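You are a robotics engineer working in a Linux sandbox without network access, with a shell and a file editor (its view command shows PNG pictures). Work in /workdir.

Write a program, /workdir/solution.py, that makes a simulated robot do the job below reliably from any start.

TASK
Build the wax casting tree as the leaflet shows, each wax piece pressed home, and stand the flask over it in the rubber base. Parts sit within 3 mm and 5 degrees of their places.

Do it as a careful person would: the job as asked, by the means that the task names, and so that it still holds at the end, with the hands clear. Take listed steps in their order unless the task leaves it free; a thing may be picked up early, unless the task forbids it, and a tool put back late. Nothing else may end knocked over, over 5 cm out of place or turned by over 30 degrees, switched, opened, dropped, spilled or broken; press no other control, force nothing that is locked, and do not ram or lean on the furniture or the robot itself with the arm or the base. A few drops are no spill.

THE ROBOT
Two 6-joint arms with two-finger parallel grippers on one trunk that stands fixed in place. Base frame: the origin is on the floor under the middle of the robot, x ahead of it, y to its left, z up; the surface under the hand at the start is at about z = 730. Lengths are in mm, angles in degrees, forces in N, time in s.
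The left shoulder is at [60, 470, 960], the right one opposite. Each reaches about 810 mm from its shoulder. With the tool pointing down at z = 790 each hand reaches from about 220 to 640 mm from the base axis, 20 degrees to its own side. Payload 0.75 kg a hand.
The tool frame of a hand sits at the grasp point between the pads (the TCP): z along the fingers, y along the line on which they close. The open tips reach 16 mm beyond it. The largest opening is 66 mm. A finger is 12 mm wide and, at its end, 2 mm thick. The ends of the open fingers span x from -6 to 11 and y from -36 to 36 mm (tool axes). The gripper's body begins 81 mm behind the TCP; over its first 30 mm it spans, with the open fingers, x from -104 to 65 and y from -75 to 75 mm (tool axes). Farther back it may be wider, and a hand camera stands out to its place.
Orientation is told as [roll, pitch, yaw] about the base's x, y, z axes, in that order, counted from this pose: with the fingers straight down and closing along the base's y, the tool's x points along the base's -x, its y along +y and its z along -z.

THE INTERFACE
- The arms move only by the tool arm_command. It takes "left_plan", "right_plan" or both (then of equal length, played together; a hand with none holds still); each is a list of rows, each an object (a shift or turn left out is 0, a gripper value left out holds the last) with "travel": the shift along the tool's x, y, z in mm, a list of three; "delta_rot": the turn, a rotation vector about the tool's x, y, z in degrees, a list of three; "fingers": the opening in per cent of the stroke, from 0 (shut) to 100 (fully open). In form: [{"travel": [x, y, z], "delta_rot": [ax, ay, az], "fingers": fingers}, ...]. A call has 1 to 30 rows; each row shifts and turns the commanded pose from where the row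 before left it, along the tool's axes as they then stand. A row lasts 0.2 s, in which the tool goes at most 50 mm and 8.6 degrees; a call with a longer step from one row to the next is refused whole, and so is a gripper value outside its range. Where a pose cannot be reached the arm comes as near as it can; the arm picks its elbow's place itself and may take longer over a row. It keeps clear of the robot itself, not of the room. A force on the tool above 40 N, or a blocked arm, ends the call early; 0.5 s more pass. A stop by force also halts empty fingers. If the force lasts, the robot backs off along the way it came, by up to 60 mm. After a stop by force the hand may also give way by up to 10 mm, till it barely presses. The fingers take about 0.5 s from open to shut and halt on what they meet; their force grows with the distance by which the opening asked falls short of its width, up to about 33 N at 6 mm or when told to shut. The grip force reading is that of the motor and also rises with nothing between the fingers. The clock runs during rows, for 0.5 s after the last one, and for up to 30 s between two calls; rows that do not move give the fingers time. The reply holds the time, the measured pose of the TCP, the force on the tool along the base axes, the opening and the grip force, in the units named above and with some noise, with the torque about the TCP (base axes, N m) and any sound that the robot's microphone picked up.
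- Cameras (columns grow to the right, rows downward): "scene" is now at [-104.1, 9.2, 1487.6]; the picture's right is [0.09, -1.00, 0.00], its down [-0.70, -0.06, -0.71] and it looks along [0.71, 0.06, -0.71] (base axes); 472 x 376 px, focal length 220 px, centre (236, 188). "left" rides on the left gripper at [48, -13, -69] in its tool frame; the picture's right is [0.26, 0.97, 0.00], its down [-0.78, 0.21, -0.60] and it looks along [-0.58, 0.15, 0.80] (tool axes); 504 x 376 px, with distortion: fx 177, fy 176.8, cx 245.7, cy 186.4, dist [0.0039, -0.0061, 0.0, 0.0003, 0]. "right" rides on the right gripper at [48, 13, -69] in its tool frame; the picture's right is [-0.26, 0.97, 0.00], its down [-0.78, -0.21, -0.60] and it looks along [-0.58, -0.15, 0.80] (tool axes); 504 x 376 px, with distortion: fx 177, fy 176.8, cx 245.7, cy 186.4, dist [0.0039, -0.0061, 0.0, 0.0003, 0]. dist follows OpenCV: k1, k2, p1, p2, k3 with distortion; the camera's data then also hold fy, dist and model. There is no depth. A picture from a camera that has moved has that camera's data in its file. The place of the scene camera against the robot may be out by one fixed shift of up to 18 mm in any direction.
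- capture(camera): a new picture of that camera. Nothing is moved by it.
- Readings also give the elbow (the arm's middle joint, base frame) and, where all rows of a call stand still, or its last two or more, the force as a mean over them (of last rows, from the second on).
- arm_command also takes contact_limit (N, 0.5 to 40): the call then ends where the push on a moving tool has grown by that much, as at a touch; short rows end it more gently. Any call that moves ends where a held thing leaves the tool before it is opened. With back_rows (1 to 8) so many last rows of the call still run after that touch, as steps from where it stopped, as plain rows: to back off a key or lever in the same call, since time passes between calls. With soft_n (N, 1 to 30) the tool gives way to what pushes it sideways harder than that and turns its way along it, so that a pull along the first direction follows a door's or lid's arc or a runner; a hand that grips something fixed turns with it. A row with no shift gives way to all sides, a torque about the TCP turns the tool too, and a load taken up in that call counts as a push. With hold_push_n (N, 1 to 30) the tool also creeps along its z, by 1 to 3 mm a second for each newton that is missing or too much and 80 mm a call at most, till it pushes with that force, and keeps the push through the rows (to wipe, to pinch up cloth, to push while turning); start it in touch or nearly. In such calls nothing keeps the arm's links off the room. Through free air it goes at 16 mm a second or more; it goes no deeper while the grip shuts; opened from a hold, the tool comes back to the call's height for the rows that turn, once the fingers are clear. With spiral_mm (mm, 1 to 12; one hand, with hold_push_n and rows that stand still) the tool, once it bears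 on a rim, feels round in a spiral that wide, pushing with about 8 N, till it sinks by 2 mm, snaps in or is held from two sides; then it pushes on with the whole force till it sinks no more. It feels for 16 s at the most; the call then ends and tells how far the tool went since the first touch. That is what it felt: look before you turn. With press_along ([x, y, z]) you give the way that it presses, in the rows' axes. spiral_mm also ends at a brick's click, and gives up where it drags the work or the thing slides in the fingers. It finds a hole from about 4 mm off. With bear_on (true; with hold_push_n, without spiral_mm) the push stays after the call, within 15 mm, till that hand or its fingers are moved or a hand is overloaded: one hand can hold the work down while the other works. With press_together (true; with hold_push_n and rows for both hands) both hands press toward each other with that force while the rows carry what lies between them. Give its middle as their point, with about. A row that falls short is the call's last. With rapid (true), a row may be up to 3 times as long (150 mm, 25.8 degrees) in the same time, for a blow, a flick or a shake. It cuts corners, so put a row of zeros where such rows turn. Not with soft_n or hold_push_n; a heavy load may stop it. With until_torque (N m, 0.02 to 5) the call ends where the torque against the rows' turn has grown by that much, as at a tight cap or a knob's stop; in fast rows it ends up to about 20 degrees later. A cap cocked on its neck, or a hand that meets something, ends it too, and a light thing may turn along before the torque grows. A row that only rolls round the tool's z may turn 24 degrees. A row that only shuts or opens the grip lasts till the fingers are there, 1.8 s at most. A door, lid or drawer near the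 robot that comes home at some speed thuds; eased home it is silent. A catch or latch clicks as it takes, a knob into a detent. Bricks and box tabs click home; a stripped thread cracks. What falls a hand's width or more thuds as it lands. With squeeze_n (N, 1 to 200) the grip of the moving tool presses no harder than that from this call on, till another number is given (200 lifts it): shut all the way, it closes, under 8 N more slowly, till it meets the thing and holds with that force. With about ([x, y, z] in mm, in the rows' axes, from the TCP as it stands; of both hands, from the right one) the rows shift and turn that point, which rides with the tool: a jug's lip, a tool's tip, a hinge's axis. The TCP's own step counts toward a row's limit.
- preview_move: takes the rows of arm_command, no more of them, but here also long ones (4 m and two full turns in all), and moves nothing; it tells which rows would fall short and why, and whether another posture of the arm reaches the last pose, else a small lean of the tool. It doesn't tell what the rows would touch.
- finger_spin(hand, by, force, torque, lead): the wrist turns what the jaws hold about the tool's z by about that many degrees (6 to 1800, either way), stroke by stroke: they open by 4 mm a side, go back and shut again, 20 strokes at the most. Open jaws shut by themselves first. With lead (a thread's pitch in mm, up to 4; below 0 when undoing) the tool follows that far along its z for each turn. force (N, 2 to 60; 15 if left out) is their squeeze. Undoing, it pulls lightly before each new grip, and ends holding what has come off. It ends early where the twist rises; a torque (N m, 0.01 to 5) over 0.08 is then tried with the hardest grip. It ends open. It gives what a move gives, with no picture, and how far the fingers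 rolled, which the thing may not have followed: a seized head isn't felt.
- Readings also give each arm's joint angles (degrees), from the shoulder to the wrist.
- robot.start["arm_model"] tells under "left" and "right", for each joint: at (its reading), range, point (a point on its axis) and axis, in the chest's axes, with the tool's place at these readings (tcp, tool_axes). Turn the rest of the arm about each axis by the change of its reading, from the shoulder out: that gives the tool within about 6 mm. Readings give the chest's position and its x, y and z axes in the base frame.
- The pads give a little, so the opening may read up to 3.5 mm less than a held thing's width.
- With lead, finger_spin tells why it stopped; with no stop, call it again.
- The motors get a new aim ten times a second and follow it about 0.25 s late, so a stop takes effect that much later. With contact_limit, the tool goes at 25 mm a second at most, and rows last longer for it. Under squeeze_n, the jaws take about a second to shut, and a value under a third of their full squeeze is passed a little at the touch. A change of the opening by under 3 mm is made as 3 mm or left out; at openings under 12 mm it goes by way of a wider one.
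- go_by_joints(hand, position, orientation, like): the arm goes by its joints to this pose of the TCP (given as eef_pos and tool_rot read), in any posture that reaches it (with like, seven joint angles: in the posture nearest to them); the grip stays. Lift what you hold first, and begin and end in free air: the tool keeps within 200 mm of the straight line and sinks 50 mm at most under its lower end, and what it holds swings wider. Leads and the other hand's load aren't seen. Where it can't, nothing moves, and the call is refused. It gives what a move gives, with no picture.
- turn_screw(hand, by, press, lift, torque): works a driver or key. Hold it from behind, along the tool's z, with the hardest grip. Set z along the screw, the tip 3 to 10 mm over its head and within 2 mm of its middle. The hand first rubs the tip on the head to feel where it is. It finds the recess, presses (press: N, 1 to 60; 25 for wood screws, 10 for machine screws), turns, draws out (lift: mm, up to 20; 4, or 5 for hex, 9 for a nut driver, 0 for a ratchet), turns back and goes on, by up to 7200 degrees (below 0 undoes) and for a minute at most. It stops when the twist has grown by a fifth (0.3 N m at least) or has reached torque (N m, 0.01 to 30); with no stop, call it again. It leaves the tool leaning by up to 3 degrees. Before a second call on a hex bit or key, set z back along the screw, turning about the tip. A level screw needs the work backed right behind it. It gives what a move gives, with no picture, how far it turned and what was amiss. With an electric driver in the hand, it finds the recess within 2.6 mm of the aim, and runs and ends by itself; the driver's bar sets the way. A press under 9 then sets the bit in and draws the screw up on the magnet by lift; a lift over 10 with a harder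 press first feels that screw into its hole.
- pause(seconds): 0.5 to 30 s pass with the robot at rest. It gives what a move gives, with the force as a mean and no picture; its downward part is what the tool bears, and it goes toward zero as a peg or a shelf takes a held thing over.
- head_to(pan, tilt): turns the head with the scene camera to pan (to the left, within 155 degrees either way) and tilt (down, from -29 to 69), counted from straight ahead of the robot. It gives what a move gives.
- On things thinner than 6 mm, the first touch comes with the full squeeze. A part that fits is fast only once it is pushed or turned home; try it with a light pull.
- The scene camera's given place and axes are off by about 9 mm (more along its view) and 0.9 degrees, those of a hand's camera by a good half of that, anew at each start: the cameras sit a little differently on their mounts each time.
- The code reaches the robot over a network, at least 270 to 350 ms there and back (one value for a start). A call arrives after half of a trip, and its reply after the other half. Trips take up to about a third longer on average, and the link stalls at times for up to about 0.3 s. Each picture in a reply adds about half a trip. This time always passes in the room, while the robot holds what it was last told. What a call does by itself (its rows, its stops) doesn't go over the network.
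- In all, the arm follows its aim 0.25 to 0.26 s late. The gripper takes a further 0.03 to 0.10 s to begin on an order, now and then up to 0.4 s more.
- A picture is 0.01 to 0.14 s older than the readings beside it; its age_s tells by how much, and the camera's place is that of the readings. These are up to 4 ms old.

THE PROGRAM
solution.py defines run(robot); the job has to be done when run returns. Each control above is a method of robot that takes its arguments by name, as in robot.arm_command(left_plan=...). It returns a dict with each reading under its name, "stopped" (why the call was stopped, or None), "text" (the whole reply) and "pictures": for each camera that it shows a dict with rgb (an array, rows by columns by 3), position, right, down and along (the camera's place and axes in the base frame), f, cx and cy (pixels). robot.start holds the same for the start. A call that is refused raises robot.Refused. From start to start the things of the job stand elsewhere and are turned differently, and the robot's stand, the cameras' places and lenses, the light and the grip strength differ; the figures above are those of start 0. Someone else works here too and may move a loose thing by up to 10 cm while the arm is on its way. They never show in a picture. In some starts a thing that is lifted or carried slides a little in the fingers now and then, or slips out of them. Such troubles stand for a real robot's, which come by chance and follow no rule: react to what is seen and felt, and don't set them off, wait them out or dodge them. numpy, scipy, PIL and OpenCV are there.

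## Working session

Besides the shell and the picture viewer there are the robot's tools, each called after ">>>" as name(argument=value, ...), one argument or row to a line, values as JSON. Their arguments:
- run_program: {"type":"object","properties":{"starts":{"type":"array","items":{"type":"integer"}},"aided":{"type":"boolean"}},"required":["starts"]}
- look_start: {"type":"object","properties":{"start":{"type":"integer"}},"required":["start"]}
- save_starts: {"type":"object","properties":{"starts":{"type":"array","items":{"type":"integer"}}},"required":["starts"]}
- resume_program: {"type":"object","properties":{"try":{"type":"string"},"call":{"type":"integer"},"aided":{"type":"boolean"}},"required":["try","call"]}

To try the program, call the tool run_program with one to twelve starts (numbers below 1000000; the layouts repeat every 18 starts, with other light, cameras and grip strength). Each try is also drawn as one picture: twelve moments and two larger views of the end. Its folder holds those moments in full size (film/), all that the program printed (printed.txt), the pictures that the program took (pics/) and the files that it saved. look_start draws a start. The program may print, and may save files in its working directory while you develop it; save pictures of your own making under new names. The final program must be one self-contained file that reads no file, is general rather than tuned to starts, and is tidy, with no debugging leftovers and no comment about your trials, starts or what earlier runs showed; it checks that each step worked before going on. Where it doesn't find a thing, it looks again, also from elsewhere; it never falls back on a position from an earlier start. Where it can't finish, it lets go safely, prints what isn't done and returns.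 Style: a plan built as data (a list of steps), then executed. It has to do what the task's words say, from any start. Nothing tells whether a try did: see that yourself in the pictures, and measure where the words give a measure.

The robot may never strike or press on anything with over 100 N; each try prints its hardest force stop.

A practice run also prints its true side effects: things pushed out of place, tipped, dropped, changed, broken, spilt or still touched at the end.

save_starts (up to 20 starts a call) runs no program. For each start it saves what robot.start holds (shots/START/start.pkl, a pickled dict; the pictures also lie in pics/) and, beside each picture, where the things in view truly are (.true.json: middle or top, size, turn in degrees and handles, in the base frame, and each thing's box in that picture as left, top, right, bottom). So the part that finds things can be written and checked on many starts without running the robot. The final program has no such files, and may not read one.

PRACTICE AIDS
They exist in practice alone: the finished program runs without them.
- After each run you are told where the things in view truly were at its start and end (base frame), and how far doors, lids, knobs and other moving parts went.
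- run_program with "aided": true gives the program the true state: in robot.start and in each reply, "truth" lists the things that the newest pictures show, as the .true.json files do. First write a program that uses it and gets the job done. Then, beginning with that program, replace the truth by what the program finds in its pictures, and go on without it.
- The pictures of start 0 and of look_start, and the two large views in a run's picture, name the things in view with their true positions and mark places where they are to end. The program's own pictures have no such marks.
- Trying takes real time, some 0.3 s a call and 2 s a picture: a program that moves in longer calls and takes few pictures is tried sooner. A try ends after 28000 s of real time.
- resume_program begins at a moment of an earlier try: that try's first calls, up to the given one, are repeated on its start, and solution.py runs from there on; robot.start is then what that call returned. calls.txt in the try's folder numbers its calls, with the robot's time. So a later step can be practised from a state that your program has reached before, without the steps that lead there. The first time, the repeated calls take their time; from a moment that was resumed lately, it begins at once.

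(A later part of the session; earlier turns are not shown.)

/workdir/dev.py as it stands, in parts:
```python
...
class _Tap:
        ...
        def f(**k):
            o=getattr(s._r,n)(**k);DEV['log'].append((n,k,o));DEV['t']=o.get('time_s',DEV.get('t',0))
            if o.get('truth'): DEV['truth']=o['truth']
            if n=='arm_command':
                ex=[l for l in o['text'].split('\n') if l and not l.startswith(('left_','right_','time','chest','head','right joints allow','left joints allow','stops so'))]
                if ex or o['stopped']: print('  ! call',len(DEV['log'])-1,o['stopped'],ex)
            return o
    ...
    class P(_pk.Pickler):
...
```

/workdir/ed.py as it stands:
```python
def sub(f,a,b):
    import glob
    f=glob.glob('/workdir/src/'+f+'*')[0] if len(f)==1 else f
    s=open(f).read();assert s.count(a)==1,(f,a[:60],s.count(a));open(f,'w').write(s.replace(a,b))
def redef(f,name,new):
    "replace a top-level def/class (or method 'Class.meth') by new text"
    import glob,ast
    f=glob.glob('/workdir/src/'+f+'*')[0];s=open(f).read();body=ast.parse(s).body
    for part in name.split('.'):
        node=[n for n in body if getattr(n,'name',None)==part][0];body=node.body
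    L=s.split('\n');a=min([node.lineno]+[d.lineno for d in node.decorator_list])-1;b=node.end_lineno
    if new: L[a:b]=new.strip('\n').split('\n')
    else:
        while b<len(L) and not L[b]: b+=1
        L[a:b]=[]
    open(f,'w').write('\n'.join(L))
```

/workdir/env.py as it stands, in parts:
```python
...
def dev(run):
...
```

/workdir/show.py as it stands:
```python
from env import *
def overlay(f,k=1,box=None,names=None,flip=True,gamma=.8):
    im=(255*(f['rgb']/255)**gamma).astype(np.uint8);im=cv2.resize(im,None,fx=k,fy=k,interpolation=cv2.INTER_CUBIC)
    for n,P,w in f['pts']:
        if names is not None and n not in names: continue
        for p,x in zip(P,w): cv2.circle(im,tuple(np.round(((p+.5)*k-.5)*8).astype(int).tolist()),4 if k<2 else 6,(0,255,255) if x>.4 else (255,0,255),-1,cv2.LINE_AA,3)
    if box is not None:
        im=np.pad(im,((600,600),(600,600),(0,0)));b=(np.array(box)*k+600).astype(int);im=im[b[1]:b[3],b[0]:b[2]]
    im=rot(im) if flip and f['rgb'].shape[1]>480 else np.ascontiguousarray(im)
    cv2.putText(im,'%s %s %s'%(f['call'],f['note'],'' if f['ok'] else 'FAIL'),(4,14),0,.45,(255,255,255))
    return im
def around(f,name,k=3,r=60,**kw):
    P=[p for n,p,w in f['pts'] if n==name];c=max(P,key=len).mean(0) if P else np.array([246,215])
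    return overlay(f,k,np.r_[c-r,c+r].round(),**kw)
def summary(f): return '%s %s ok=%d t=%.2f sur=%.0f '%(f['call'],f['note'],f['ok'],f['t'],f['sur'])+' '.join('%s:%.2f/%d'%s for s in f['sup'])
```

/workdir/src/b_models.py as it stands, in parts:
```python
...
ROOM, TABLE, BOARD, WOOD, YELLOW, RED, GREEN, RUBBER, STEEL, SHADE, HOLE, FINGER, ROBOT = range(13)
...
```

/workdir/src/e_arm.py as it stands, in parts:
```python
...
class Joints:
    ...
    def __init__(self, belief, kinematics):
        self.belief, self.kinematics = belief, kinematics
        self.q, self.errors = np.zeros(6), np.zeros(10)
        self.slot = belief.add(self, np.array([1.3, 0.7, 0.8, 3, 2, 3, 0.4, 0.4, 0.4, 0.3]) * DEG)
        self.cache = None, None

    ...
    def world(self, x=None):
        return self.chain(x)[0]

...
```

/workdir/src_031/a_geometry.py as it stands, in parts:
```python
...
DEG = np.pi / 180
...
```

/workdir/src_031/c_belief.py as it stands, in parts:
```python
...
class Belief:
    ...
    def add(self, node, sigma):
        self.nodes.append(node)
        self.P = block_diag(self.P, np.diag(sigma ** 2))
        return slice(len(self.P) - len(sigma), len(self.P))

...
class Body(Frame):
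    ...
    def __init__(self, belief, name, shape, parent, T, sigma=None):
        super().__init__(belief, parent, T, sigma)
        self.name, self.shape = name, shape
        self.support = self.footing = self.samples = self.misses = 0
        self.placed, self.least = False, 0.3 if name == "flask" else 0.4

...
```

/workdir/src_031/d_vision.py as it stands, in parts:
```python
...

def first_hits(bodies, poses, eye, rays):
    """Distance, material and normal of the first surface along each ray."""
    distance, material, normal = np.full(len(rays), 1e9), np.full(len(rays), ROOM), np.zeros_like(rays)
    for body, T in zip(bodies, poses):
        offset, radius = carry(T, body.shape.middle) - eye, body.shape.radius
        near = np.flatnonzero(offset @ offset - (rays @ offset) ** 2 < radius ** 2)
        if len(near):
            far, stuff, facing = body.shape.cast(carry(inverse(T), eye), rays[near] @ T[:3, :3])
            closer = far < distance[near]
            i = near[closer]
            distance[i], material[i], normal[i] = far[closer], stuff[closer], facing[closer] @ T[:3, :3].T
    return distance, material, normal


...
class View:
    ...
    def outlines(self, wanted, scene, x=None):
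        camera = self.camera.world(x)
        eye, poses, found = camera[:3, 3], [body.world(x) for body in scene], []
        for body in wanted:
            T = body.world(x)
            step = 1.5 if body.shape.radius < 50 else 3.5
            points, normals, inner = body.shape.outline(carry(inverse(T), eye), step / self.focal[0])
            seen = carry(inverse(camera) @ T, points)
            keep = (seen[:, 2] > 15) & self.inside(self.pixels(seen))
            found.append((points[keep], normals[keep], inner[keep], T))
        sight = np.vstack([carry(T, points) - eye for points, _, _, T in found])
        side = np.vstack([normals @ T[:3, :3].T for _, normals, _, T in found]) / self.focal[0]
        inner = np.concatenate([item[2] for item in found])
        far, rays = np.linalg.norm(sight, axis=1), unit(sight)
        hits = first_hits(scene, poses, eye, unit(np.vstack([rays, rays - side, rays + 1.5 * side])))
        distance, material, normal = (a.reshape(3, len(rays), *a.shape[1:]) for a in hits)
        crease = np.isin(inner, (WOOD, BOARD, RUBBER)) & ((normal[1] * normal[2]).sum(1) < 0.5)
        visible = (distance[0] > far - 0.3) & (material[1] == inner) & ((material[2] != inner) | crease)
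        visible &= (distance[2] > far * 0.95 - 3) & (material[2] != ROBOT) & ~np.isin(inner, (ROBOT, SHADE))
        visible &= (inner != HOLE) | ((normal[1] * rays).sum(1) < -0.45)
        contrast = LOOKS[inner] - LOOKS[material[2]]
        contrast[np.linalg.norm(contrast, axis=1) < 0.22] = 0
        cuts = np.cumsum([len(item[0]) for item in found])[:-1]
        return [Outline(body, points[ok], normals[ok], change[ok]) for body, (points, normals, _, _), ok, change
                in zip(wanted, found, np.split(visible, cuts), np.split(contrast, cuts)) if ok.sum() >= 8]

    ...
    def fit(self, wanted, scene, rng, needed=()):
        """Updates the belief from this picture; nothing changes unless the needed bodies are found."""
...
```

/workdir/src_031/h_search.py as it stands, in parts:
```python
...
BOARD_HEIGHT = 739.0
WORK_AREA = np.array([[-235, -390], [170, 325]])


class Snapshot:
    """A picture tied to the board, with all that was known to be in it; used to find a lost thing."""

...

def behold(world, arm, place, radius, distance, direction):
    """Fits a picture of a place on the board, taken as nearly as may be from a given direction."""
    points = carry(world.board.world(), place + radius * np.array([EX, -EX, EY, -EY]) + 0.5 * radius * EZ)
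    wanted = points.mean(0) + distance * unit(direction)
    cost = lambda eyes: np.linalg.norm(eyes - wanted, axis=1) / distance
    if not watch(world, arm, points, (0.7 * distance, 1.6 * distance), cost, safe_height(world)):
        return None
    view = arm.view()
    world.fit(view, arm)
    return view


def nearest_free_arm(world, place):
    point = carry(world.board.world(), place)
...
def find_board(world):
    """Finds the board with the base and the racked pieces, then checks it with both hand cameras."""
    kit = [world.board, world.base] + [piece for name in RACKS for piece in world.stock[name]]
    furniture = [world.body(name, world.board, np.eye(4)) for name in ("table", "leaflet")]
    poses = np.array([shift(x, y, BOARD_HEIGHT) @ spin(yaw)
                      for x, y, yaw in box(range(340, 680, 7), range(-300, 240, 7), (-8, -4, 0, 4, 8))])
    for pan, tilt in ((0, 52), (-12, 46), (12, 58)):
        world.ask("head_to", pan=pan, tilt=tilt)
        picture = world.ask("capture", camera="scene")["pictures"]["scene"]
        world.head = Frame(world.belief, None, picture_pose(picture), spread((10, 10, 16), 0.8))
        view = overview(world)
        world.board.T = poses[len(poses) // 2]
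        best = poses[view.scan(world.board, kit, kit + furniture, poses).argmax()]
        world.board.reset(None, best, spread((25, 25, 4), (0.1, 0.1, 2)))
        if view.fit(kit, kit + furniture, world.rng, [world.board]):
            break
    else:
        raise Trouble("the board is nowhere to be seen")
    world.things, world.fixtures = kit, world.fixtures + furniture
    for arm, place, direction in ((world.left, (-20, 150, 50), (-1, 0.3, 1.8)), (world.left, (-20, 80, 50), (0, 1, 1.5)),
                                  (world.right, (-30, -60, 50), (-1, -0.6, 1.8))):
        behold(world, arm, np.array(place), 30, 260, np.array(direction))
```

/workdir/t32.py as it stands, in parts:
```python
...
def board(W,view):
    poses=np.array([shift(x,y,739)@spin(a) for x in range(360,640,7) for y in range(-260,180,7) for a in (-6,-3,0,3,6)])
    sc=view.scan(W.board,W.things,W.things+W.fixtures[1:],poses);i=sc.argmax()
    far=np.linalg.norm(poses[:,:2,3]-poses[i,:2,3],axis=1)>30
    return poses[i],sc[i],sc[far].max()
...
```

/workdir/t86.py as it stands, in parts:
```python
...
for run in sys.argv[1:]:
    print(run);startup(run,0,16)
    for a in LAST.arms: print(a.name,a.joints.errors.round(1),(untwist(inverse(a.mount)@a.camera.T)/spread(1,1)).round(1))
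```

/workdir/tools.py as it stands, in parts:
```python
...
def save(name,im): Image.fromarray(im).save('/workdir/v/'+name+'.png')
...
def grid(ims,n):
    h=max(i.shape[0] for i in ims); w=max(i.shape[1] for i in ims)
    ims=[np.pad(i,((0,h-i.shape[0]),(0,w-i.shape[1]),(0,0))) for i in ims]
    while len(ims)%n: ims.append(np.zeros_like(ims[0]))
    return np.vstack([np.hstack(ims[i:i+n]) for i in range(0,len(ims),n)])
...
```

View /workdir/v/a.png

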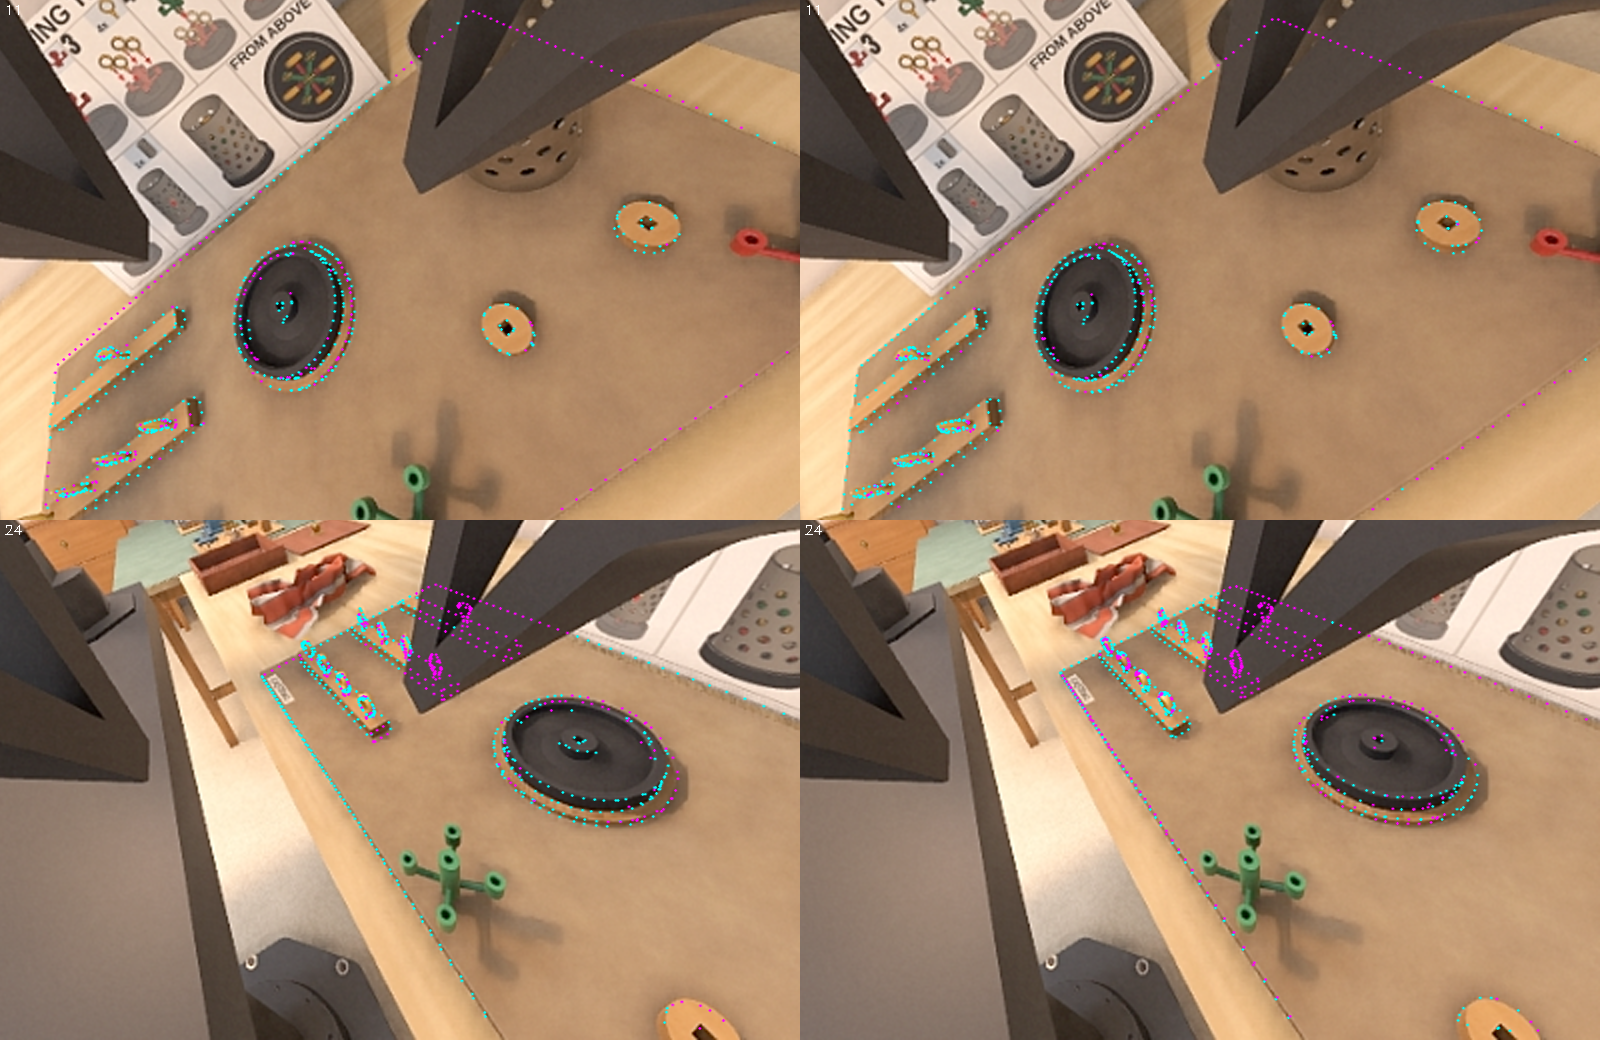

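```bash
cd /workdir && export OMP_NUM_THREADS=1 OPENBLAS_NUM_THREADS=1; python3 - <<'E'
from ed import *
sub('d','''        visible &= (inner != HOLE) |''','''        visible &= (inner != BOARD) | (np.linalg.norm(eye[:2]) < 200)
        visible &= (inner != HOLE) |''')
E
sed -i 's/(np.linalg.norm(eye\[:2\]) < 200)/(eye[2] > 1350)/' src/d_vision.py
sed -i 's/startup(run,0,16)/startup(run,0,12)/' t86.py
python3 t86.py 034_start45 > o1.txt & python3 t86.py 029_start33 > o2.txt; wait; cat o1.txt o2.txt; cat src/g_*
```

```text
034_start45
l q [46. 18. 86. 11. 70. 40.] Q [0.73 0.74 0.73 0.74 0.74 0.75 0.73 0.75] -> 0.75 err [ 3.  -2.9 -1.  -0.3 -1.9  0.5] sd [13.7 13.6 11.6  2.7  2.6  3.4] chi 1
l q [35. 31. 67.  7. 70.  1.] Q [0.86 0.87 0.86 0.88 0.87 0.86 0.86 0.88] -> 0.88 err [ 1.1 -1.1 -1.2 -0.4 -0.1  0.2] sd [2.1 1.2 1.3 0.2 0.2 0.2] chi 5
r q [ 32.  -3. 116.  25.  43.  29.] Q [0.78 0.76 0.77 0.8  0.79 0.78 0.78 0.78] -> 0.80 err [ 5.4 -4.4 -0.  -1.8 -0.5  0.2] sd [10.2  9.2  8.8  2.2  2.5  3.8] chi 4
r q [ 15.  -3. 119.  10.  67.  -0.] Q [0.82 0.82 0.82 0.86 0.88 0.86 0.88 0.84] -> 0.86 err [ 0.8 -1.  -0.2  0.  -1.2 -0.7] sd [1.1 1.5 1.3 0.4 0.5 0.3] chi 23
r q [ 63.  19. 118. -15.  16.  31.] Q [0.77 0.76 0.76 0.76 0.76 0.77 0.76 0.78] -> 0.77 err [ 5.3 -0.7 -2.1  0.2  1.1  0.4] sd [1.5 1.7 1.9 0.2 0.4 0.3] chi 24
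r q [ 37.  22. 113.  45.  34. -79.] Q [0.79 0.78 0.79 0.78 0.79 0.79 0.78 0.78] -> 0.79 err [-1.1 -0.8  1.  -0.4 -0.  -0.2] sd [0.7 0.8 0.7 0.2 0.3 0.2] chi 7
r q [ 49.   0. 109.  25.  61. -41.] Q [0.76 0.76 0.76 0.76 0.77 0.78 0.76 0.78] -> 0.75 err [-0.5  1.7 -1.3 -0.2  0.2  0.3] sd [0.7 0.8 0.7 0.2 0.2 0.2] chi 20
r q [ 66.  20. 115. -11.  16.  25.] Q [0.75 0.75 0.75 0.75 0.74 0.74 0.74 0.74] -> 0.74 err [ 1.4  1.7  0.5  0.4 -0.   0.2] sd [0.7 0.7 0.7 0.2 0.2 0.2] chi 16
r q [ 41.  29. 102.  48.  58. -98.] Q [0.78 0.77 0.78 0.68 0.72 0.78 0.71 0.72] -> 0.76 err [ 2.3  0.6  1.1  0.5 -0.7 -0.5] sd [0.7 0.7 0.6 0.2 0.2 0.2] chi 35
r q [ 57.  23.  78.  28.  67. -37.] Q [0.77 0.77 0.77 0.79 0.78 0.78 0.77 0.76] -> 0.77 err [-2.3  0.4 -1.3 -0.3  0.3  0.4] sd [0.7 0.7 0.7 0.2 0.2 0.2] chi 25
r q [ 39.  31.  64.   8.  81. -21.] Q [0.76 0.76 0.76 0.77 0.76 0.76 0.77 0.77] -> 0.77 err [-0.3 -1.  -0.1  0.  -0.  -0.2] sd [0.6 0.6 0.7 0.1 0.2 0.1] chi 5
r q [47. 43. 46.  7. 67. -2.] Q [0.74 0.74 0.74 0.75 0.75 0.77 0.77 0.77] -> 0.76 err [ 2.9  3.1  1.9  0.6 -0.6 -0.4] sd [0.6 0.7 0.6 0.1 0.1 0.1] chi 84
left [-0.1  0.6 -0.1  0.5 -2.  -1.9 -0.4 -0.1 -0.  -0. ] [-1.5 -0.9  4.1 -1.1 -0.2  0.6]
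right [ 1.7  0.4 -0.5 -4.3 -1.8  4.3 -0.1 -0.3 -0.1 -0.4] [-5.5  1.5  7.5  0.  -0.2 -0.1]
029_start33
l q [47. 29. 69. 10. 75. 45.] Q [0.84 0.84 0.84 0.85 0.85 0.84 0.84 0.83] -> 0.84 err [ 9.7  9.6  4.7  1.2  0.6 -0.6] sd [13.5 14.5 12.2  2.8  2.7  3.3] chi 2
l q [44. 47. 36. -6. 89. 11.] Q [0.84 0.84 0.83 0.83 0.83 0.83 0.84 0.83] -> 0.83 err [-0.8  0.9 -0.3 -0.2  0.1 -0. ] sd [1.9 1.4 1.  0.3 0.3 0.2] chi 1
r q [ 25.  -2. 116.  23.  52.  14.] Q [0.7  0.72 0.72 0.71 0.72 0.71 0.71 0.71] -> 0.72 err [-0.1 -0.4  2.3  2.5 -0.4 -4.7] sd [10.3  8.7  8.4  2.3  2.3  3.8] chi 5
r q [ 33. -10. 132.  34.  42. -21.] Q [0.43 0.43 0.43 0.43 0.42 0.44 0.43 0.42] -> 0.43 err [-0.5  1.7 -0.1  0.3  0.2  0.3] sd [1.2 1.  1.  0.3 0.2 0.2] chi 6
r q [ 33.  41.  79. -21.  30.  41.] Q [0. 0. 0. 0. 0. 0. 0. 0.] -> 0.00 err [0. 0. 0. 0. 0. 0.] sd [2.3 2.6 1.2 0.3 0.4 0.3] chi 0
r q [  15.   47.   66.   34.   74. -111.] Q [0.73 0.73 0.73 0.73 0.73 0.73 0.73 0.74] -> 0.71 err [ 0.8 -1.2 -2.5 -0.1 -0.4 -0.4] sd [1.  1.2 1.  0.3 0.3 0.3] chi 9
r q [36. 30. 69.  4. 62. 26.] Q [0.84 0.85 0.84 0.83 0.82 0.84 0.83 0.83] -> 0.80 err [-0.8  3.8  2.2  0.9 -0.3  0.2] sd [0.8 0.8 0.8 0.2 0.2 0.2] chi 40
r q [ 36.  28. 101. -34.  26.  66.] Q [0.84 0.82 0.81 0.78 0.81 0.86 0.82 0.82] -> 0.81 err [-0.   1.2  4.4  1.1 -0.   0.4] sd [0.7 0.7 0.8 0.2 0.2 0.2] chi 91
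r q [ 16.  32.  94.  40.  36. -75.] Q [0.7  0.7  0.7  0.7  0.7  0.7  0.72 0.72] -> 0.67 err [ 1.1 -0.7  0.9  0.  -0.2 -0.2] sd [0.7 0.7 0.7 0.2 0.2 0.2] chi 8
r q [ 23.  14. 129. -59.  12.  84.] Q [0.52 0.57 0.62 0.62 0.54 0.64 0.61 0.57] -> 0.51 err [-1.2 -1.  -5.4  1.2 -2.1  1.4] sd [0.7 0.7 0.8 0.2 0.2 0.2] chi 296
r q [  -6.   19.  123.   63.   36. -112.] Q [0.62 0.64 0.64 0.67 0.59 0.6  0.66 0.64] -> 0.60 err [-2.4  2.1  0.7  0.2 -0.  -0.8] sd [0.9 0.7 0.7 0.2 0.2 0.2] chi 32
r q [ 59.   6. 106. -11.  47.  34.] Q [0.61 0.61 0.61 0.6  0.57 0.58 0.58 0.59] -> 0.61 err [ 0.2  0.7 -0.3 -0.2 -0.  -0.2] sd [0.8 0.7 0.7 0.2 0.2 0.2] chi 4
left [ 0.3  0.2  0.   0.9  0.6  0.3 -0.1  0.  -0.2  0. ] [-0.3 -1.2 -0.1 -0.3 -0.2 -0.6]
right [ 0.1  0.1  0.2 -1.6  3.3 -1.8  0.1 -0.4  0.9 -0.1] [ 1.   0.8 -5.6 -0.4 -0.2  0. ]
# -------------------------------------------------------------------------------------- motion

PARKED = np.array([0, 0, 105, 0, 62, 0.0])
HOVER = 25.0
STRAY = 100.0  # how far someone else may move a loose thing
SWAY = 4.0  # the room that a carried thing gets to sag and swing, for each newton of its weight


class Room:
    """The free space of an arm, at one opening and with its load, above a floor and among all that stands still."""

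    def __init__(self, world, arm, gap, spare=(), alone=False, floor=0):
        bodies = [body for body in world.things + world.fixtures if body not in spare and body is not arm.held]
        solids, other = [(body.shape, body.world(), 0) for body in bodies], world.other(arm)
        descent, parts = (other.move.seat.rise, other.parts + [other.held]) if other.held else (0, other.parts)
        for drop in () if alone else np.linspace(0, descent, int(descent / 35 + 1.9)):
            solids += [(body.shape, shift(z=-drop) @ body.world(), 6) for body in parts]
        self.solids = [(shape, inverse(T), margin) for shape, T, margin in solids]
        self.bounds = np.array([[*carry(T, shape.middle), shape.radius + margin] for shape, T, margin in solids])
        loose = [body for body in bodies if body.name in LOOSE and not body.placed]
        self.loose = np.reshape([[*body.middle[:2], carry(body.world(), body.shape.corners)[:, 2].max(),
                                  body.shape.half[0]] for body in loose], (-1, 4))
        self.arm, self.gap, self.floor, self.rng = arm, gap, floor, world.rng
        probes = carry(arm.held.T, arm.held.shape.probes) if arm.held and arm.held not in spare else []
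        self.load = np.array([[*probe, 0 if alone else SWAY * arm.weight] for probe in probes])

    def at(self, q, within=15):
        """The arm's clearance in a posture."""
        if np.isnan(q).any():
            return -np.inf
        points, radii = self.arm.balls(q, self.gap, self.load)
        within = min(within, (points[:, 2] - radii).min() - self.floor)
        near = (cdist(self.bounds[:, :3], points) - radii).min(1) < self.bounds[:, 3] + within
        return min((shape.clearance(carry(T, points), radii + margin, within)
                    for shape, T, margin in itertools.compress(self.solids, near)), default=within)

    def leeway(self, q, stray=STRAY):
        """The arm's clearance in a posture, wherever the loose things may have strayed to."""
        points, radii = self.arm.balls(q, self.gap, self.load)
        aside = cdist(self.loose[:, :2], points[:, :2]) - self.loose[:, 3:] - stray
        return (np.maximum(aside, points[:, 2] - self.loose[:, 2:3]) - radii).min(initial=STRAY)

    def route(self, start, goal, patience):
        """The corners of a free joint path, or None.

        Two trees grow from its ends: first upwards, to pass high over the loose things, then by chance.
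        """
        place = lambda q: self.arm.kinematics.forward(q)[:2, 3]
        ends = [(q, self.at(q) - 0.5, place(q), self.leeway(q) - 5) for q in (start, goal)]

        def clear(q, need):
            return self.at(q) > min(need, *(room + need / 12 * np.abs(q - end).max() for end, room, _, _ in ends))

        def aloft(q):
            return self.leeway(q) > min(20, *(room + max(np.hypot(*place(q) - xy) - 25, 0) for _, _, xy, room in ends))

        def free(a, b):
            return all(aloft(q) and clear(q, 14) if attempt < 24 else clear(q, 8)
                       for q in self.rng.permutation(np.linspace(a, b, int(np.abs(b - a).max() / 1.2) + 2)))

        trees = [[start]], [[goal]]
        for attempt in range(patience if ends[1][1] > -1 else 0):
            mine, theirs = trees[attempt % 2], trees[1 - attempt % 2]
            if attempt:
                path = mine[-1] if attempt < 24 else mine[self.rng.integers(len(mine))]
                step = np.array([0, -3.0, 0, 0, 0, 0]) + self.rng.normal(size=6) * (attempt >= 24) * [3, 3, 4, 5, 5, 5]
                q = path[-1] + step * (1 if attempt < 24 else self.rng.uniform(0.4, 3))
                if not (within_limits(q) and free(path[-1], q)):
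                    continue
                mine.append(path + [q])
            rest = theirs[-1] if attempt < 24 else min(theirs, key=lambda way: way[-1][1] + self.rng.normal(0, 8))
            if free(mine[-1][-1], rest[-1]):
                corners = (mine[-1] + rest[::-1])[::-1 if attempt % 2 else 1]
                for i in range(len(corners) - 2, 0, -1):
                    if free(corners[i - 1], corners[i + 1]):
                        del corners[i]
                return corners
        return None


def check_hold(arm):
    if arm.held and arm.gap < arm.move.grip.width * 0.5 - 0.5:
        raise Lost(arm.held)


def is_parked(arm):
    return np.abs(arm.q - PARKED).max() < 5


def travel(world, arm, goal, gap=None, speed=35, priority=True, floor=0):
    """Takes an arm to a posture round all obstacles; an empty hand goes to the given opening.

    An arm with priority has the other one parked if that is in its way.
    """
    other = world.other(arm)
    priority = priority and not other.held and not is_parked(other)
    for _ in range(3):
        corners = Room(world, arm, max(arm.gap, gap or 0), floor=floor).route(arm.q, goal, 16 if priority else 300)
        if corners:
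            done = arm.follow([q for a, b in zip(corners, corners[1:]) for q in arm.glide(a, b, speed)], gap)
            check_hold(arm)
            if done:
                return
        elif priority:
            priority = False
            with contextlib.suppress(Trouble):
                park(world, other)
        else:
            break
    raise Trouble(f"the {arm.name} arm finds no free way")


def park(world, arm, priority=False):
    if not is_parked(arm):
        travel(world, arm, PARKED, speed=45, priority=priority)


def clear_hands(world):
    for arm in world.arms:
        park(world, arm, priority=True)


def vantages(world, arm, points, eyes, floor):
    """Postures, turned by chance, that put the camera at the eyes with the points in view beside the hand."""
    rng, count, (x, y, _) = world.rng, len(eyes), (points.mean(0) - eyes).T
    angles = np.c_[np.arctan2(y, x) / DEG + rng.uniform(-55, 55, count), -rng.uniform(-5, 70, count), rng.normal(0, 10, count)]
    poses = np.tile(np.eye(4), (count, 1, 1))
    poses[:, :3, :3] = Rotation.from_euler("ZYX", angles, degrees=True).as_matrix() @ TOOL_DOWN
    poses[:, :3, 3] = eyes - poses[:, :3, :3] @ arm.camera.T[:3, 3]
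    postures = arm.angles_for(poses)
    rays = unit(points - eyes[:, None]) @ poses[:, :3, :3]
    seen = rays @ arm.camera.T[:3, :3]
    good = (np.abs(seen[..., :2]) < seen[..., 2:] * [1.1, 0.85]).all((1, 2)) & ~np.isnan(postures[:, 0])
    good = np.flatnonzero(good & (np.minimum(poses[:, 2, 3], eyes[:, 2]) > floor))
    hand = arm.covers + [arm.housing]
    for margin in (0.12 * EX, -0.12 * EX, 0.12 * EY, -0.12 * EY):
        sights = unit(rays[good] + margin).reshape(-1, 3)
        hits = first_hits(hand, [part.T for part in hand], arm.camera.T[:3, 3], sights)[1]
        good = good[(hits == ROOM).reshape(len(good), len(points)).all(1)]
    return postures[good], eyes[good]


def watch(world, arm, points, distances, cost, floor=0, ignored=()):
    """Takes an arm to the best place from which its camera has a clear view; tells if there is one.

    The cost is a function of the camera's positions, and floor is the least height of the hand.
    """
    rng, count = world.rng, 3000
    away = Rotation.from_euler("ZY", rng.uniform((-180, -75), (180, -5), (count, 2)), degrees=True).apply(EX)
    eyes = points.mean(0) + away * rng.uniform(*distances, (count, 1))
    scene = [body for body in world.scene() if body not in arm.parts and body not in ignored]
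    poses = [body.world() for body in scene]
    for point in points:
        eyes = eyes[first_hits(scene, poses, point, unit(eyes - point))[0] > np.linalg.norm(eyes - point, axis=1)]
    if not len(eyes):
        return False
    eyes = eyes[np.argsort(cost(eyes))[(rng.random(15000) ** 2 * len(eyes)).astype(int)]]
    postures, eyes = vantages(world, arm, points, eyes, max(floor, world.board.position[2]) + 25)
    postures = postures[np.argsort(cost(eyes) + 0.001 * np.abs(postures - arm.q).max(1))]
    room = Room(world, arm, arm.gap, floor=floor)
    ranks = np.unique((np.linspace(0, 1, 700, endpoint=False) ** 2 * len(postures)).astype(int))[:len(postures)]
    free = (posture for stray, tried in ((STRAY / 2, ranks[:len(ranks) // 2]), (0, ranks))
            for posture in postures[tried] if room.leeway(posture, stray) > 0 and room.at(posture) > 12)
    for posture in itertools.islice(free, 3):
        try:
            travel(world, arm, posture, floor=floor)
            return True
        except Trouble:
            continue
    return False
```

```bash
cd /workdir && export OMP_NUM_THREADS=1 OPENBLAS_NUM_THREADS=1; python3 - <<'E'
from ed import *
sub('d','''        visible &= (inner != BOARD) | (eye[2] > 1350)
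''','''        visible &= (inner != BOARD) | (eye[2] > HEAD_HEIGHT)  # close up, its edge is mixed up with shadows
''')
sub('d','''
def first_hits(''','''
HEAD_HEIGHT = 1350.0


def first_hits(''')
sub('e','''        self.slot = belief.add(self, np.array([1.3, 0.7, 0.8, 3, 2, 3, 0.4, 0.4, 0.4, 0.3]) * DEG)
''','''        self.slot = belief.add(self, JOINT_ERRORS)
''')
sub('e','''STOPS = ''','''JOINT_ERRORS = np.array([1.3, 0.7, 0.8, 3, 2, 3, 0.4, 0.4, 0.4, 0.3]) * DEG
STOPS = ''')
sub('h','''    world.fit(view, arm)
    return view
''','''    world.fit(view, arm)
    if world.board.samples > 100 and world.board.support < 0.25:
        recalibrate(world, arm, view)
    return view
''')
sub('h','''def behold(''','''def recalibrate(world, arm, view):
    """Doubts what was learnt of an arm's errors, if that makes the board fit a picture after all."""
    before, slot = world.belief.P.copy(), arm.joints.slot
    world.belief.P[slot, slot] += np.diag(JOINT_ERRORS ** 2) / 2
    if not world.fit(view, arm, [world.board]):
        world.belief.P = before


def behold(''')
sub('h','''    for arm, place, direction in ((world.left, (-20, 150, 50), (-1, 0.3, 1.8)), (world.left, (-20, 80, 50), (0, 1, 1.5)),
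                                  (world.right, (-30, -60, 50), (-1, -0.6, 1.8))):
        behold(world, arm, np.array(place), 30, 260, np.array(direction))
''','''    for side, place, direction in FIRST_LOOKS:
        behold(world, getattr(world, side), np.array(place), 30, 260, np.array(direction))
''')
sub('h','''WORK_AREA = np.array([[-235, -390], [170, 325]])
''','''WORK_AREA = np.array([[-235, -390], [170, 325]])
# The pictures from which the arms' errors are first learnt: hand, place on the board, direction of the camera.
FIRST_LOOKS = [("left", (-20, 150, 50), (-1, 0.3, 1.8)), ("left", (-20, 80, 50), (0, 1, 1.5)),
               ("right", (-30, -60, 50), (-1, -0.6, 1.8)), ("right", (-50, -20, 50), (0, -1, 1.2))]
''')
sub('c','''0.3 if name == "flask" else 0.4''','''{"flask": 0.3, "board": 0.5}.get(name, 0.4)''')
E
cat > t92.py <<'E'
from show import *
for run in ['032_start37','032_start40','032_start24','034_start42','034_start43','034_start47','034_start49','034_start54','034_start45','027_start38','026_start22','026_start29','029_start33','025_start1','025_start26']:
    D=dev(run);print([s[1] for f in D['fits'] if f['rgb'].shape[1]<480 for s in f['sup'] if s[0]=='board'][:1],end='')
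E
python3 t92.py; echo; sed -n '/step 7/,$p' runs/034_start43/trace.txt | cut -c1-420 | head -50
```

```text
[0.6][0.66][0.6][0.65][0.63][0.68][0.65][0.72][0.8][0.64][0.73][0.6][0.76][0.66][0.78]
[374 898s] === step 7 press the fan into the top cpu 107
[374 898s] PICK left fan at [ 69.8 190.2   5.4] tilt 42 askew 0 to [-20. 290.   5.] relay EDGE  cpu 109
[376 908s]   confirm fan sup 0.90/96 moved [ 0.1 -0.1 -0.1 -0.  -0.  -0. ]
[378 912s]   confirm fan sup 0.79/123 moved [ 0.1 -0.1 -0.1 -0.  -0.   0. ]
[380 915s]   confirm fan sup 0.78/126 moved [ 0.1 -0.2 -0.1 -0.1 -0.  -0. ]
[382 920s]  shut: off [ 0.1  0.5  0.  -0.2  0.1 -0.2] gap 19.8 F [-5.  4.  4.]
[384 923s]   study 1 sup 0.81/115 f0.76 at [  49.  -125.2   25.6   -0.8   -2.1  -19.9] sd [0.89 0.3  0.5 ] slip [-2.3 -0.1  0.3 -0.1 -2.3 -0.4]
[384 923s]  held: gap 19.8 slip [-2.3 -0.1  0.3 -0.1 -2.3 -0.4] F [-12.   9.  -0.]
[387 938s]   observer True [-200. -197.   41.] own [-80. -18. 106.]
[389 938s]   study 11 sup 0.91/112 f0.92 at [ 2.6  0.1 35.6 -0.4  0.4  0.4] sd [0.6  0.29 0.35] slip [-1.  -0.  -0.5 -0.2 -1.8 -0.2]
[392 942s]   study 11 sup 0.84/111 f0.81 at [ 1.  -0.  17.3 -0.  -1.1 -0. ] sd [0.52 0.25 0.32] slip [-0.9  0.  -0.6 -0.3 -2.7 -0.2]
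[396 950s]   lower True (-0.6 0.6|14.2|4) (-1.3 0.5|11.2|4) (-0.8 0.1|10.3|4) (0.5 0.4|8.2|5)
[398 958s]   enter None 4~: (0.3 -0.3|2.9|4) 4~: (-0.1 -0.3|0.6|7) []
[401 960s]   study 11 sup 0.87/99 f0.86 at [ 1.2  0.2 -0.  -0.2 -0.4  0.2] sd [0.65 0.26 0.35] slip [ 0.3  0.1 -1.  -0.6 -3.1 -0.1]
[404 967s]   confirm fan sup 0.81/107 moved [ 0.1  0.4  0.3 -0.1 -0.  -0.3]
[404 967s]  released fan at [ 0.1  0.3  0.4 -0.1 -0.  -0.1] sup 0.81/107 base [-0.4  0.6  0.1 -0.   0.  27.9]
[404 967s] STASH
[404 967s] PICK left fan at [-20.  290.4   5.4] tilt 47 askew 0 to [ 0.   0.  44.5]    cpu 114
[407 979s]   confirm fan sup 0.66/128 moved [-0.2 -0.  -0.   0.   0.1  0.4]
[409 984s]   confirm fan sup 0.81/126 moved [-0.1  0.   0.   0.   0.   0.3]
[411 988s]   confirm fan sup 0.93/113 moved [ 0.   0.  -0.1 -0.   0.2  0.1]
[414 994s]  shut: off [-0.1 -0.3  0.7  0.4  0.2  0.2] gap 3.4 F [-2. -1.  1.]
[416 998s]   study 1 sup 0.88/67 f0.77 at [116.2 264.3 -62.9  -3.3  -0.1  -6.5] sd [1.34 1.51 0.72] slip [-0.1 -0.  -0.   0.5 -2.7  0.5]
[416 998s]  held: gap 3.4 slip [-0.1 -0.  -0.   0.5 -2.7  0.5] F [ 4. -0. -2.]
[418 1009s]   observer True [-111.  -35.   43.] own [-16.  86.  92.]
[420 1009s]   study 11 sup 0.98/64 f0.96 at [-0.1  2.1 31.8  3.  -0.3 -0.2] sd [0.21 0.38 0.24] slip [ 0.8  0.  -0.   0.6  0.2  0.5]
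[423 1015s]   study 11 sup 0.90/67 f0.97 at [ 1.2  2.2 14.   0.2 -0.6 -0.5] sd [0.19 0.37 0.22] slip [ 1.2  0.1 -0.3  0.8 -0.1  0.5]
[437 1039s]   lower False (0.1 1.9|13.9|-1) (0.1 1.5|13.7|0) (0.8 1.6|13.8|1) (0.4 1.5|13.7|1) (0.4 1.5|13.6|2) (0.7 1.1|13.5|2) (0.8 1.1|13.6|3) (0.4 1.2|13.6|2) (0.6 1.3|13.5|3) (0.7 1.1|13.5|3) (0.8 1.1|13.5|4) (0.9 1.3|13.5|4) (0.4 1.3|13.5|4) (0.2 1.3|13.5|2)
[440 1042s]   study 11 sup 0.86/64 f0.89 at [ 0.3  1.6 21.1 -1.6 -1.7 -0.4] sd [0.18 0.21 0.18] slip [ 1.3  0.1 -0.2  0.9  0.2  0.3]
[443 1047s]   study 11 sup 0.95/68 f0.93 at [-0.6  1.4 16.9 -0.2  0.1 -0.3] sd [0.18 0.21 0.16] slip [ 1.4  0.1 -0.2  0.9 -0.1  0.2]
[457 1070s]   lower False (0.6 0.5|14.3|0) (1.1 0.6|13.7|1) (1.3 0.5|13.7|5) (1.3 0.5|13.6|4) (1.2 0.5|13.6|2) (1.0 0.4|13.6|4) (-0.1 0.4|13.8|3) (0.5 0.9|13.5|5) (0.5 1.0|13.6|3) (0.2 0.9|13.7|1) (0.4 0.7|13.7|2) (1.4 0.8|13.8|3) (1.4 0.7|13.6|2) (1.0 0.3|13.8|1)
[460 1073s]   study 11 sup 0.95/66 f0.95 at [ 0.1 -1.1 27.6 -2.  -0.1 -0.1] sd [0.19 0.2  0.17] slip [ 1.6  0.1 -0.2  1.  -1.9  0.1]
[463 1078s]   study 11 sup 0.95/65 f0.94 at [-0.6 -0.2 20.8 -0.4 -0.5 -0.1] sd [0.18 0.19 0.15] slip [ 1.6  0.1 -0.3  1.  -1.8  0. ]
[477 1102s]   lower False (1.0 -1.0|18.1|0) (0.3 -0.5|16.2|3) (0.1 0.3|13.9|3) (0.9 0.2|14.0|4) (1.3 0.0|14.0|5) (1.1 0.0|13.9|6) (0.2 0.3|13.7|1) (0.2 0.4|13.7|3) (0.5 0.5|13.8|3) (1.0 0.8|13.9|3) (1.0 0.7|13.8|4) (1.2 0.7|13.8|6) (0.4 0.4|13.4|5) (-0.5 0.4|13.6|0)
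[478 1104s]   TROUBLE the fan does not go in
[480 1111s]   observer True [-129.  -10.   58.] own [-16.  89.  91.]
[482 1111s]   study 11 sup 0.91/68 f0.84 at [-0.6  3.9 31.9  1.8  0.3 -0.2] sd [0.19 0.18 0.16] slip [ 0.9 -0.1 -0.2  0.8 -0.5  0.1]
[485 1115s]   study 11 sup 0.92/63 f0.95 at [-0.5  0.4 18.5 -0.1 -0.1  0.1] sd [0.18 0.18 0.14] slip [ 0.8 -0.1  0.1  0.9 -0.5  0.1]
[491 1127s]   lower True (0.2 -0.9|14.2|0) (0.3 -0.6|13.8|1) (0.5 -0.8|14.2|3) (1.0 0.3|13.9|3) (-0.6 0.7|9.6|3) (-0.7 0.2|9.2|1)
[494 1138s]   enter None 4~: (0.6 0.9|6.1|5) 4~: (0.6 -0.3|6.2|4) 5~: (1.9 2.6|4.5|7) ['snap']
[498 1145s]   confirm fan sup 0.85/143 moved [ 4.1 -5.6  0.7 -6.6  1.4  8.5]
[498 1145s]   TROUBLE the fan is not in its seat
[498 1145s]  released fan at [ 3.4 -5.8  0.7 -6.6  1.3  8.9] sup 0.85/143 base [ 0.5  1.4  0.1 -0.   0.  28.5]
[498 1145s] === step 8 leave the tree square to the board cpu 131
[498 1145s] STASH
[501 1160s]   confirm fan sup 0.77/73 moved [0.1 3.7 0.9 6.9 0.7 0.1]
[503 1163s]   confirm fan sup 0.82/93 moved [ 0.2  0.4  0.   1.1 -0.3  0.8]
[505 1168s]   confirm fan sup 0.79/123 moved [-0.3  0.6  0.3  0.5 -0.2  0.4]
[508 1174s]  shut: off [-0.1 -0.2  0.1  0.7  0.7 -0.1] gap 19.5 F [-9. -9. -0.]
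[516 1192s]   confirm base sup 0.00/0 moved [0. 0. 0. 0. 0. 0.]
```

```bash
cd /workdir && export OMP_NUM_THREADS=1 OPENBLAS_NUM_THREADS=1; cat > t93.py <<'E'
from show import *
D=dev('034_start43');ims=[]
for f in D['fits']:
    if f['call'] in (422,423,462,463,484,485,498,501,505): ims.append(around(f,'fan',3,65));print(summary(f))
save('a',grid(ims,5))
for c in (419,423,463,485,494,498,501,505,516):
    for k in range(c,c-6,-1):
        t=D['log'][k][2].get('truth')
        if t: print(k,[(x['name'][-9:],x['centre'],x['yaw'],x['tilt']) for x in t if any(w in x['name'] for w in ('fan','green','base'))]);break
for c in (424,430,436,492,493,494,495): r=D['log'][c][2];print(c,r['left_force'],r['left_finger_gap'],r['left_eef_pos'],r['left_joint angles'],r.get('heard'))
E
python3 t93.py
```

```text
422 study ok=1 t=0.28 sur=0 board:0.40/60 ring:0.08/112 leaf:0.21/93 leaf:0.11/38 leaf:0.18/66 leaf:0.16/93 fan:0.95/59 green:0.08/159
423 study ok=1 t=0.67 sur=0 board:0.56/102 base:0.00/13 ring:0.17/10 ring:0.47/31 ring:0.21/40 ring:0.02/33 leaf:0.36/88 leaf:0.05/111 leaf:0.61/141 leaf:0.48/163 fan:0.90/67 flask:0.72/185 green:0.15/275 red:0.10/55
462 study ok=1 t=0.23 sur=0 board:0.40/60 ring:0.17/107 leaf:0.21/94 leaf:0.14/35 leaf:0.29/73 leaf:0.13/96 fan:0.98/65 green:0.06/153
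463 study ok=1 t=0.52 sur=0 board:0.50/106 base:0.15/17 ring:0.03/23 ring:0.43/30 ring:0.15/38 leaf:0.12/106 leaf:0.07/118 leaf:0.71/128 leaf:0.48/170 fan:0.95/65 flask:0.82/131 green:0.17/253 red:0.07/36
484 study ok=1 t=0.22 sur=0 board:0.54/39 leaf:0.16/77 leaf:0.42/38 leaf:0.52/39 leaf:0.10/61 fan:0.93/80 green:0.51/80
485 study ok=1 t=0.64 sur=0 board:0.53/97 base:0.25/14 ring:0.06/21 ring:0.40/29 ring:0.17/41 leaf:0.17/98 leaf:0.07/111 leaf:0.68/135 leaf:0.44/169 fan:0.92/63 flask:0.76/244 green:0.18/271 red:0.03/36
498 confirm ok=0 t=0.52 sur=0 board:0.42/96 base:0.67/6 ring:0.03/19 ring:0.27/13 leaf:0.07/123 leaf:0.02/114 leaf:0.61/113 leaf:0.56/94 fan:0.03/138 flask:0.77/126 green:0.21/148
498 confirm ok=1 t=0.69 sur=0 board:0.41/94 base:0.57/7 ring:0.00/9 ring:0.34/12 leaf:0.08/124 leaf:0.01/114 leaf:0.67/112 leaf:0.61/108 fan:0.85/143 flask:0.80/121 green:0.17/166
501 confirm ok=1 t=0.27 sur=0 board:0.68/154 ring:0.45/11 leaf:0.18/15 leaf:0.27/57 leaf:0.82/78 fan:0.77/73 green:0.49/73
505 confirm ok=1 t=0.45 sur=0 board:0.68/157 base:0.33/15 ring:0.62/84 ring:0.29/17 ring:0.13/41 ring:0.51/92 leaf:0.15/106 leaf:0.67/54 leaf:0.67/49 leaf:0.08/105 fan:0.79/123 green:0.34/239 red:0.43/98
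419 [(' wax tier', [571.0, -30.0, 819.0], -143.0, 6), ('eswax fan', [569.0, -28.0, 884.0], -63.0, 3), ('prue base', [565.0, -32.0, 755.0], -55.0, 6)]
423 [(' wax tier', [571.0, -30.0, 819.0], -143.0, 6), ('eswax fan', [570.0, -27.0, 866.0], -63.0, 1), ('prue base', [565.0, -32.0, 755.0], -55.0, 6)]
463 [(' wax tier', [571.0, -30.0, 819.0], -144.0, 5), ('eswax fan', [570.0, -29.0, 873.0], -63.0, 0), ('prue base', [565.0, -32.0, 755.0], -55.0, 5)]
485 [(' wax tier', [571.0, -30.0, 819.0], -144.0, 5), ('eswax fan', [570.0, -29.0, 871.0], -62.0, 0), ('prue base', [565.0, -32.0, 755.0], -55.0, 5)]
494 [(' wax tier', [571.0, -29.0, 819.0], -144.0, 5), ('eswax fan', [574.0, -28.0, 856.0], -62.0, 2), ('prue base', [567.0, -31.0, 754.0], -55.0, 5)]
498 [(' wax tier', [572.0, -29.0, 818.0], -144.0, 5), ('eswax fan', [575.0, -28.0, 856.0], -62.0, 5), ('prue base', [567.0, -31.0, 754.0], -55.0, 5)]
501 [(' wax tier', [572.0, -29.0, 818.0], -144.0, 5), ('eswax fan', [575.0, -28.0, 856.0], -62.0, 5), ('prue base', [567.0, -31.0, 754.0], -55.0, 5)]
505 [(' wax tier', [572.0, -29.0, 818.0], -144.0, 5), ('eswax fan', [575.0, -28.0, 856.0], -62.0, 5), ('prue base', [567.0, -31.0, 754.0], -55.0, 5)]
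516 [(' wax tier', [571.0, -29.0, 814.0], -180.0, 0), ('eswax fan', [571.0, -29.0, 852.0], -98.0, 0), ('prue base', [571.0, -29.0, 750.0], -91.0, 0)]
424 [18.1, -12.3, -1.3] 3.4 [566.9, -20.2, 889.7] [39.3, 52.9, 0.0, 50.4, 30.0, 35.3, -47.4] None
430 [12.3, -9.3, 1.9] 3.4 [566.2, -20.8, 889.2] [39.4, 52.4, 0.0, 51.9, 31.7, 33.6, -49.4] None
436 [18.9, -13.4, 3.5] 3.4 [565.6, -19.8, 889.0] [39.4, 51.7, 0.0, 53.8, 33.1, 31.8, -50.7] None
492 [16.8, -13.4, 5.3] 3.4 [567.9, -21.6, 881.5] [39.4, 54.3, 0.0, 48.8, 29.1, 36.0, -45.2] None
493 [20.0, -13.6, 3.7] 3.4 [566.8, -22.5, 881.6] [39.6, 54.1, 0.0, 49.4, 29.1, 35.5, -45.7] None
494 [15.7, -11.4, 7.2] 3.4 [570.0, -21.0, 879.8] [39.2, 54.7, 0.0, 48.7, 29.7, 35.7, -45.7] snap
495 [3.2, -2.2, 1.1] 3.4 [569.6, -21.4, 880.1] [39.3, 54.6, 0.0, 48.6, 29.6, 35.9, -45.5] None
```

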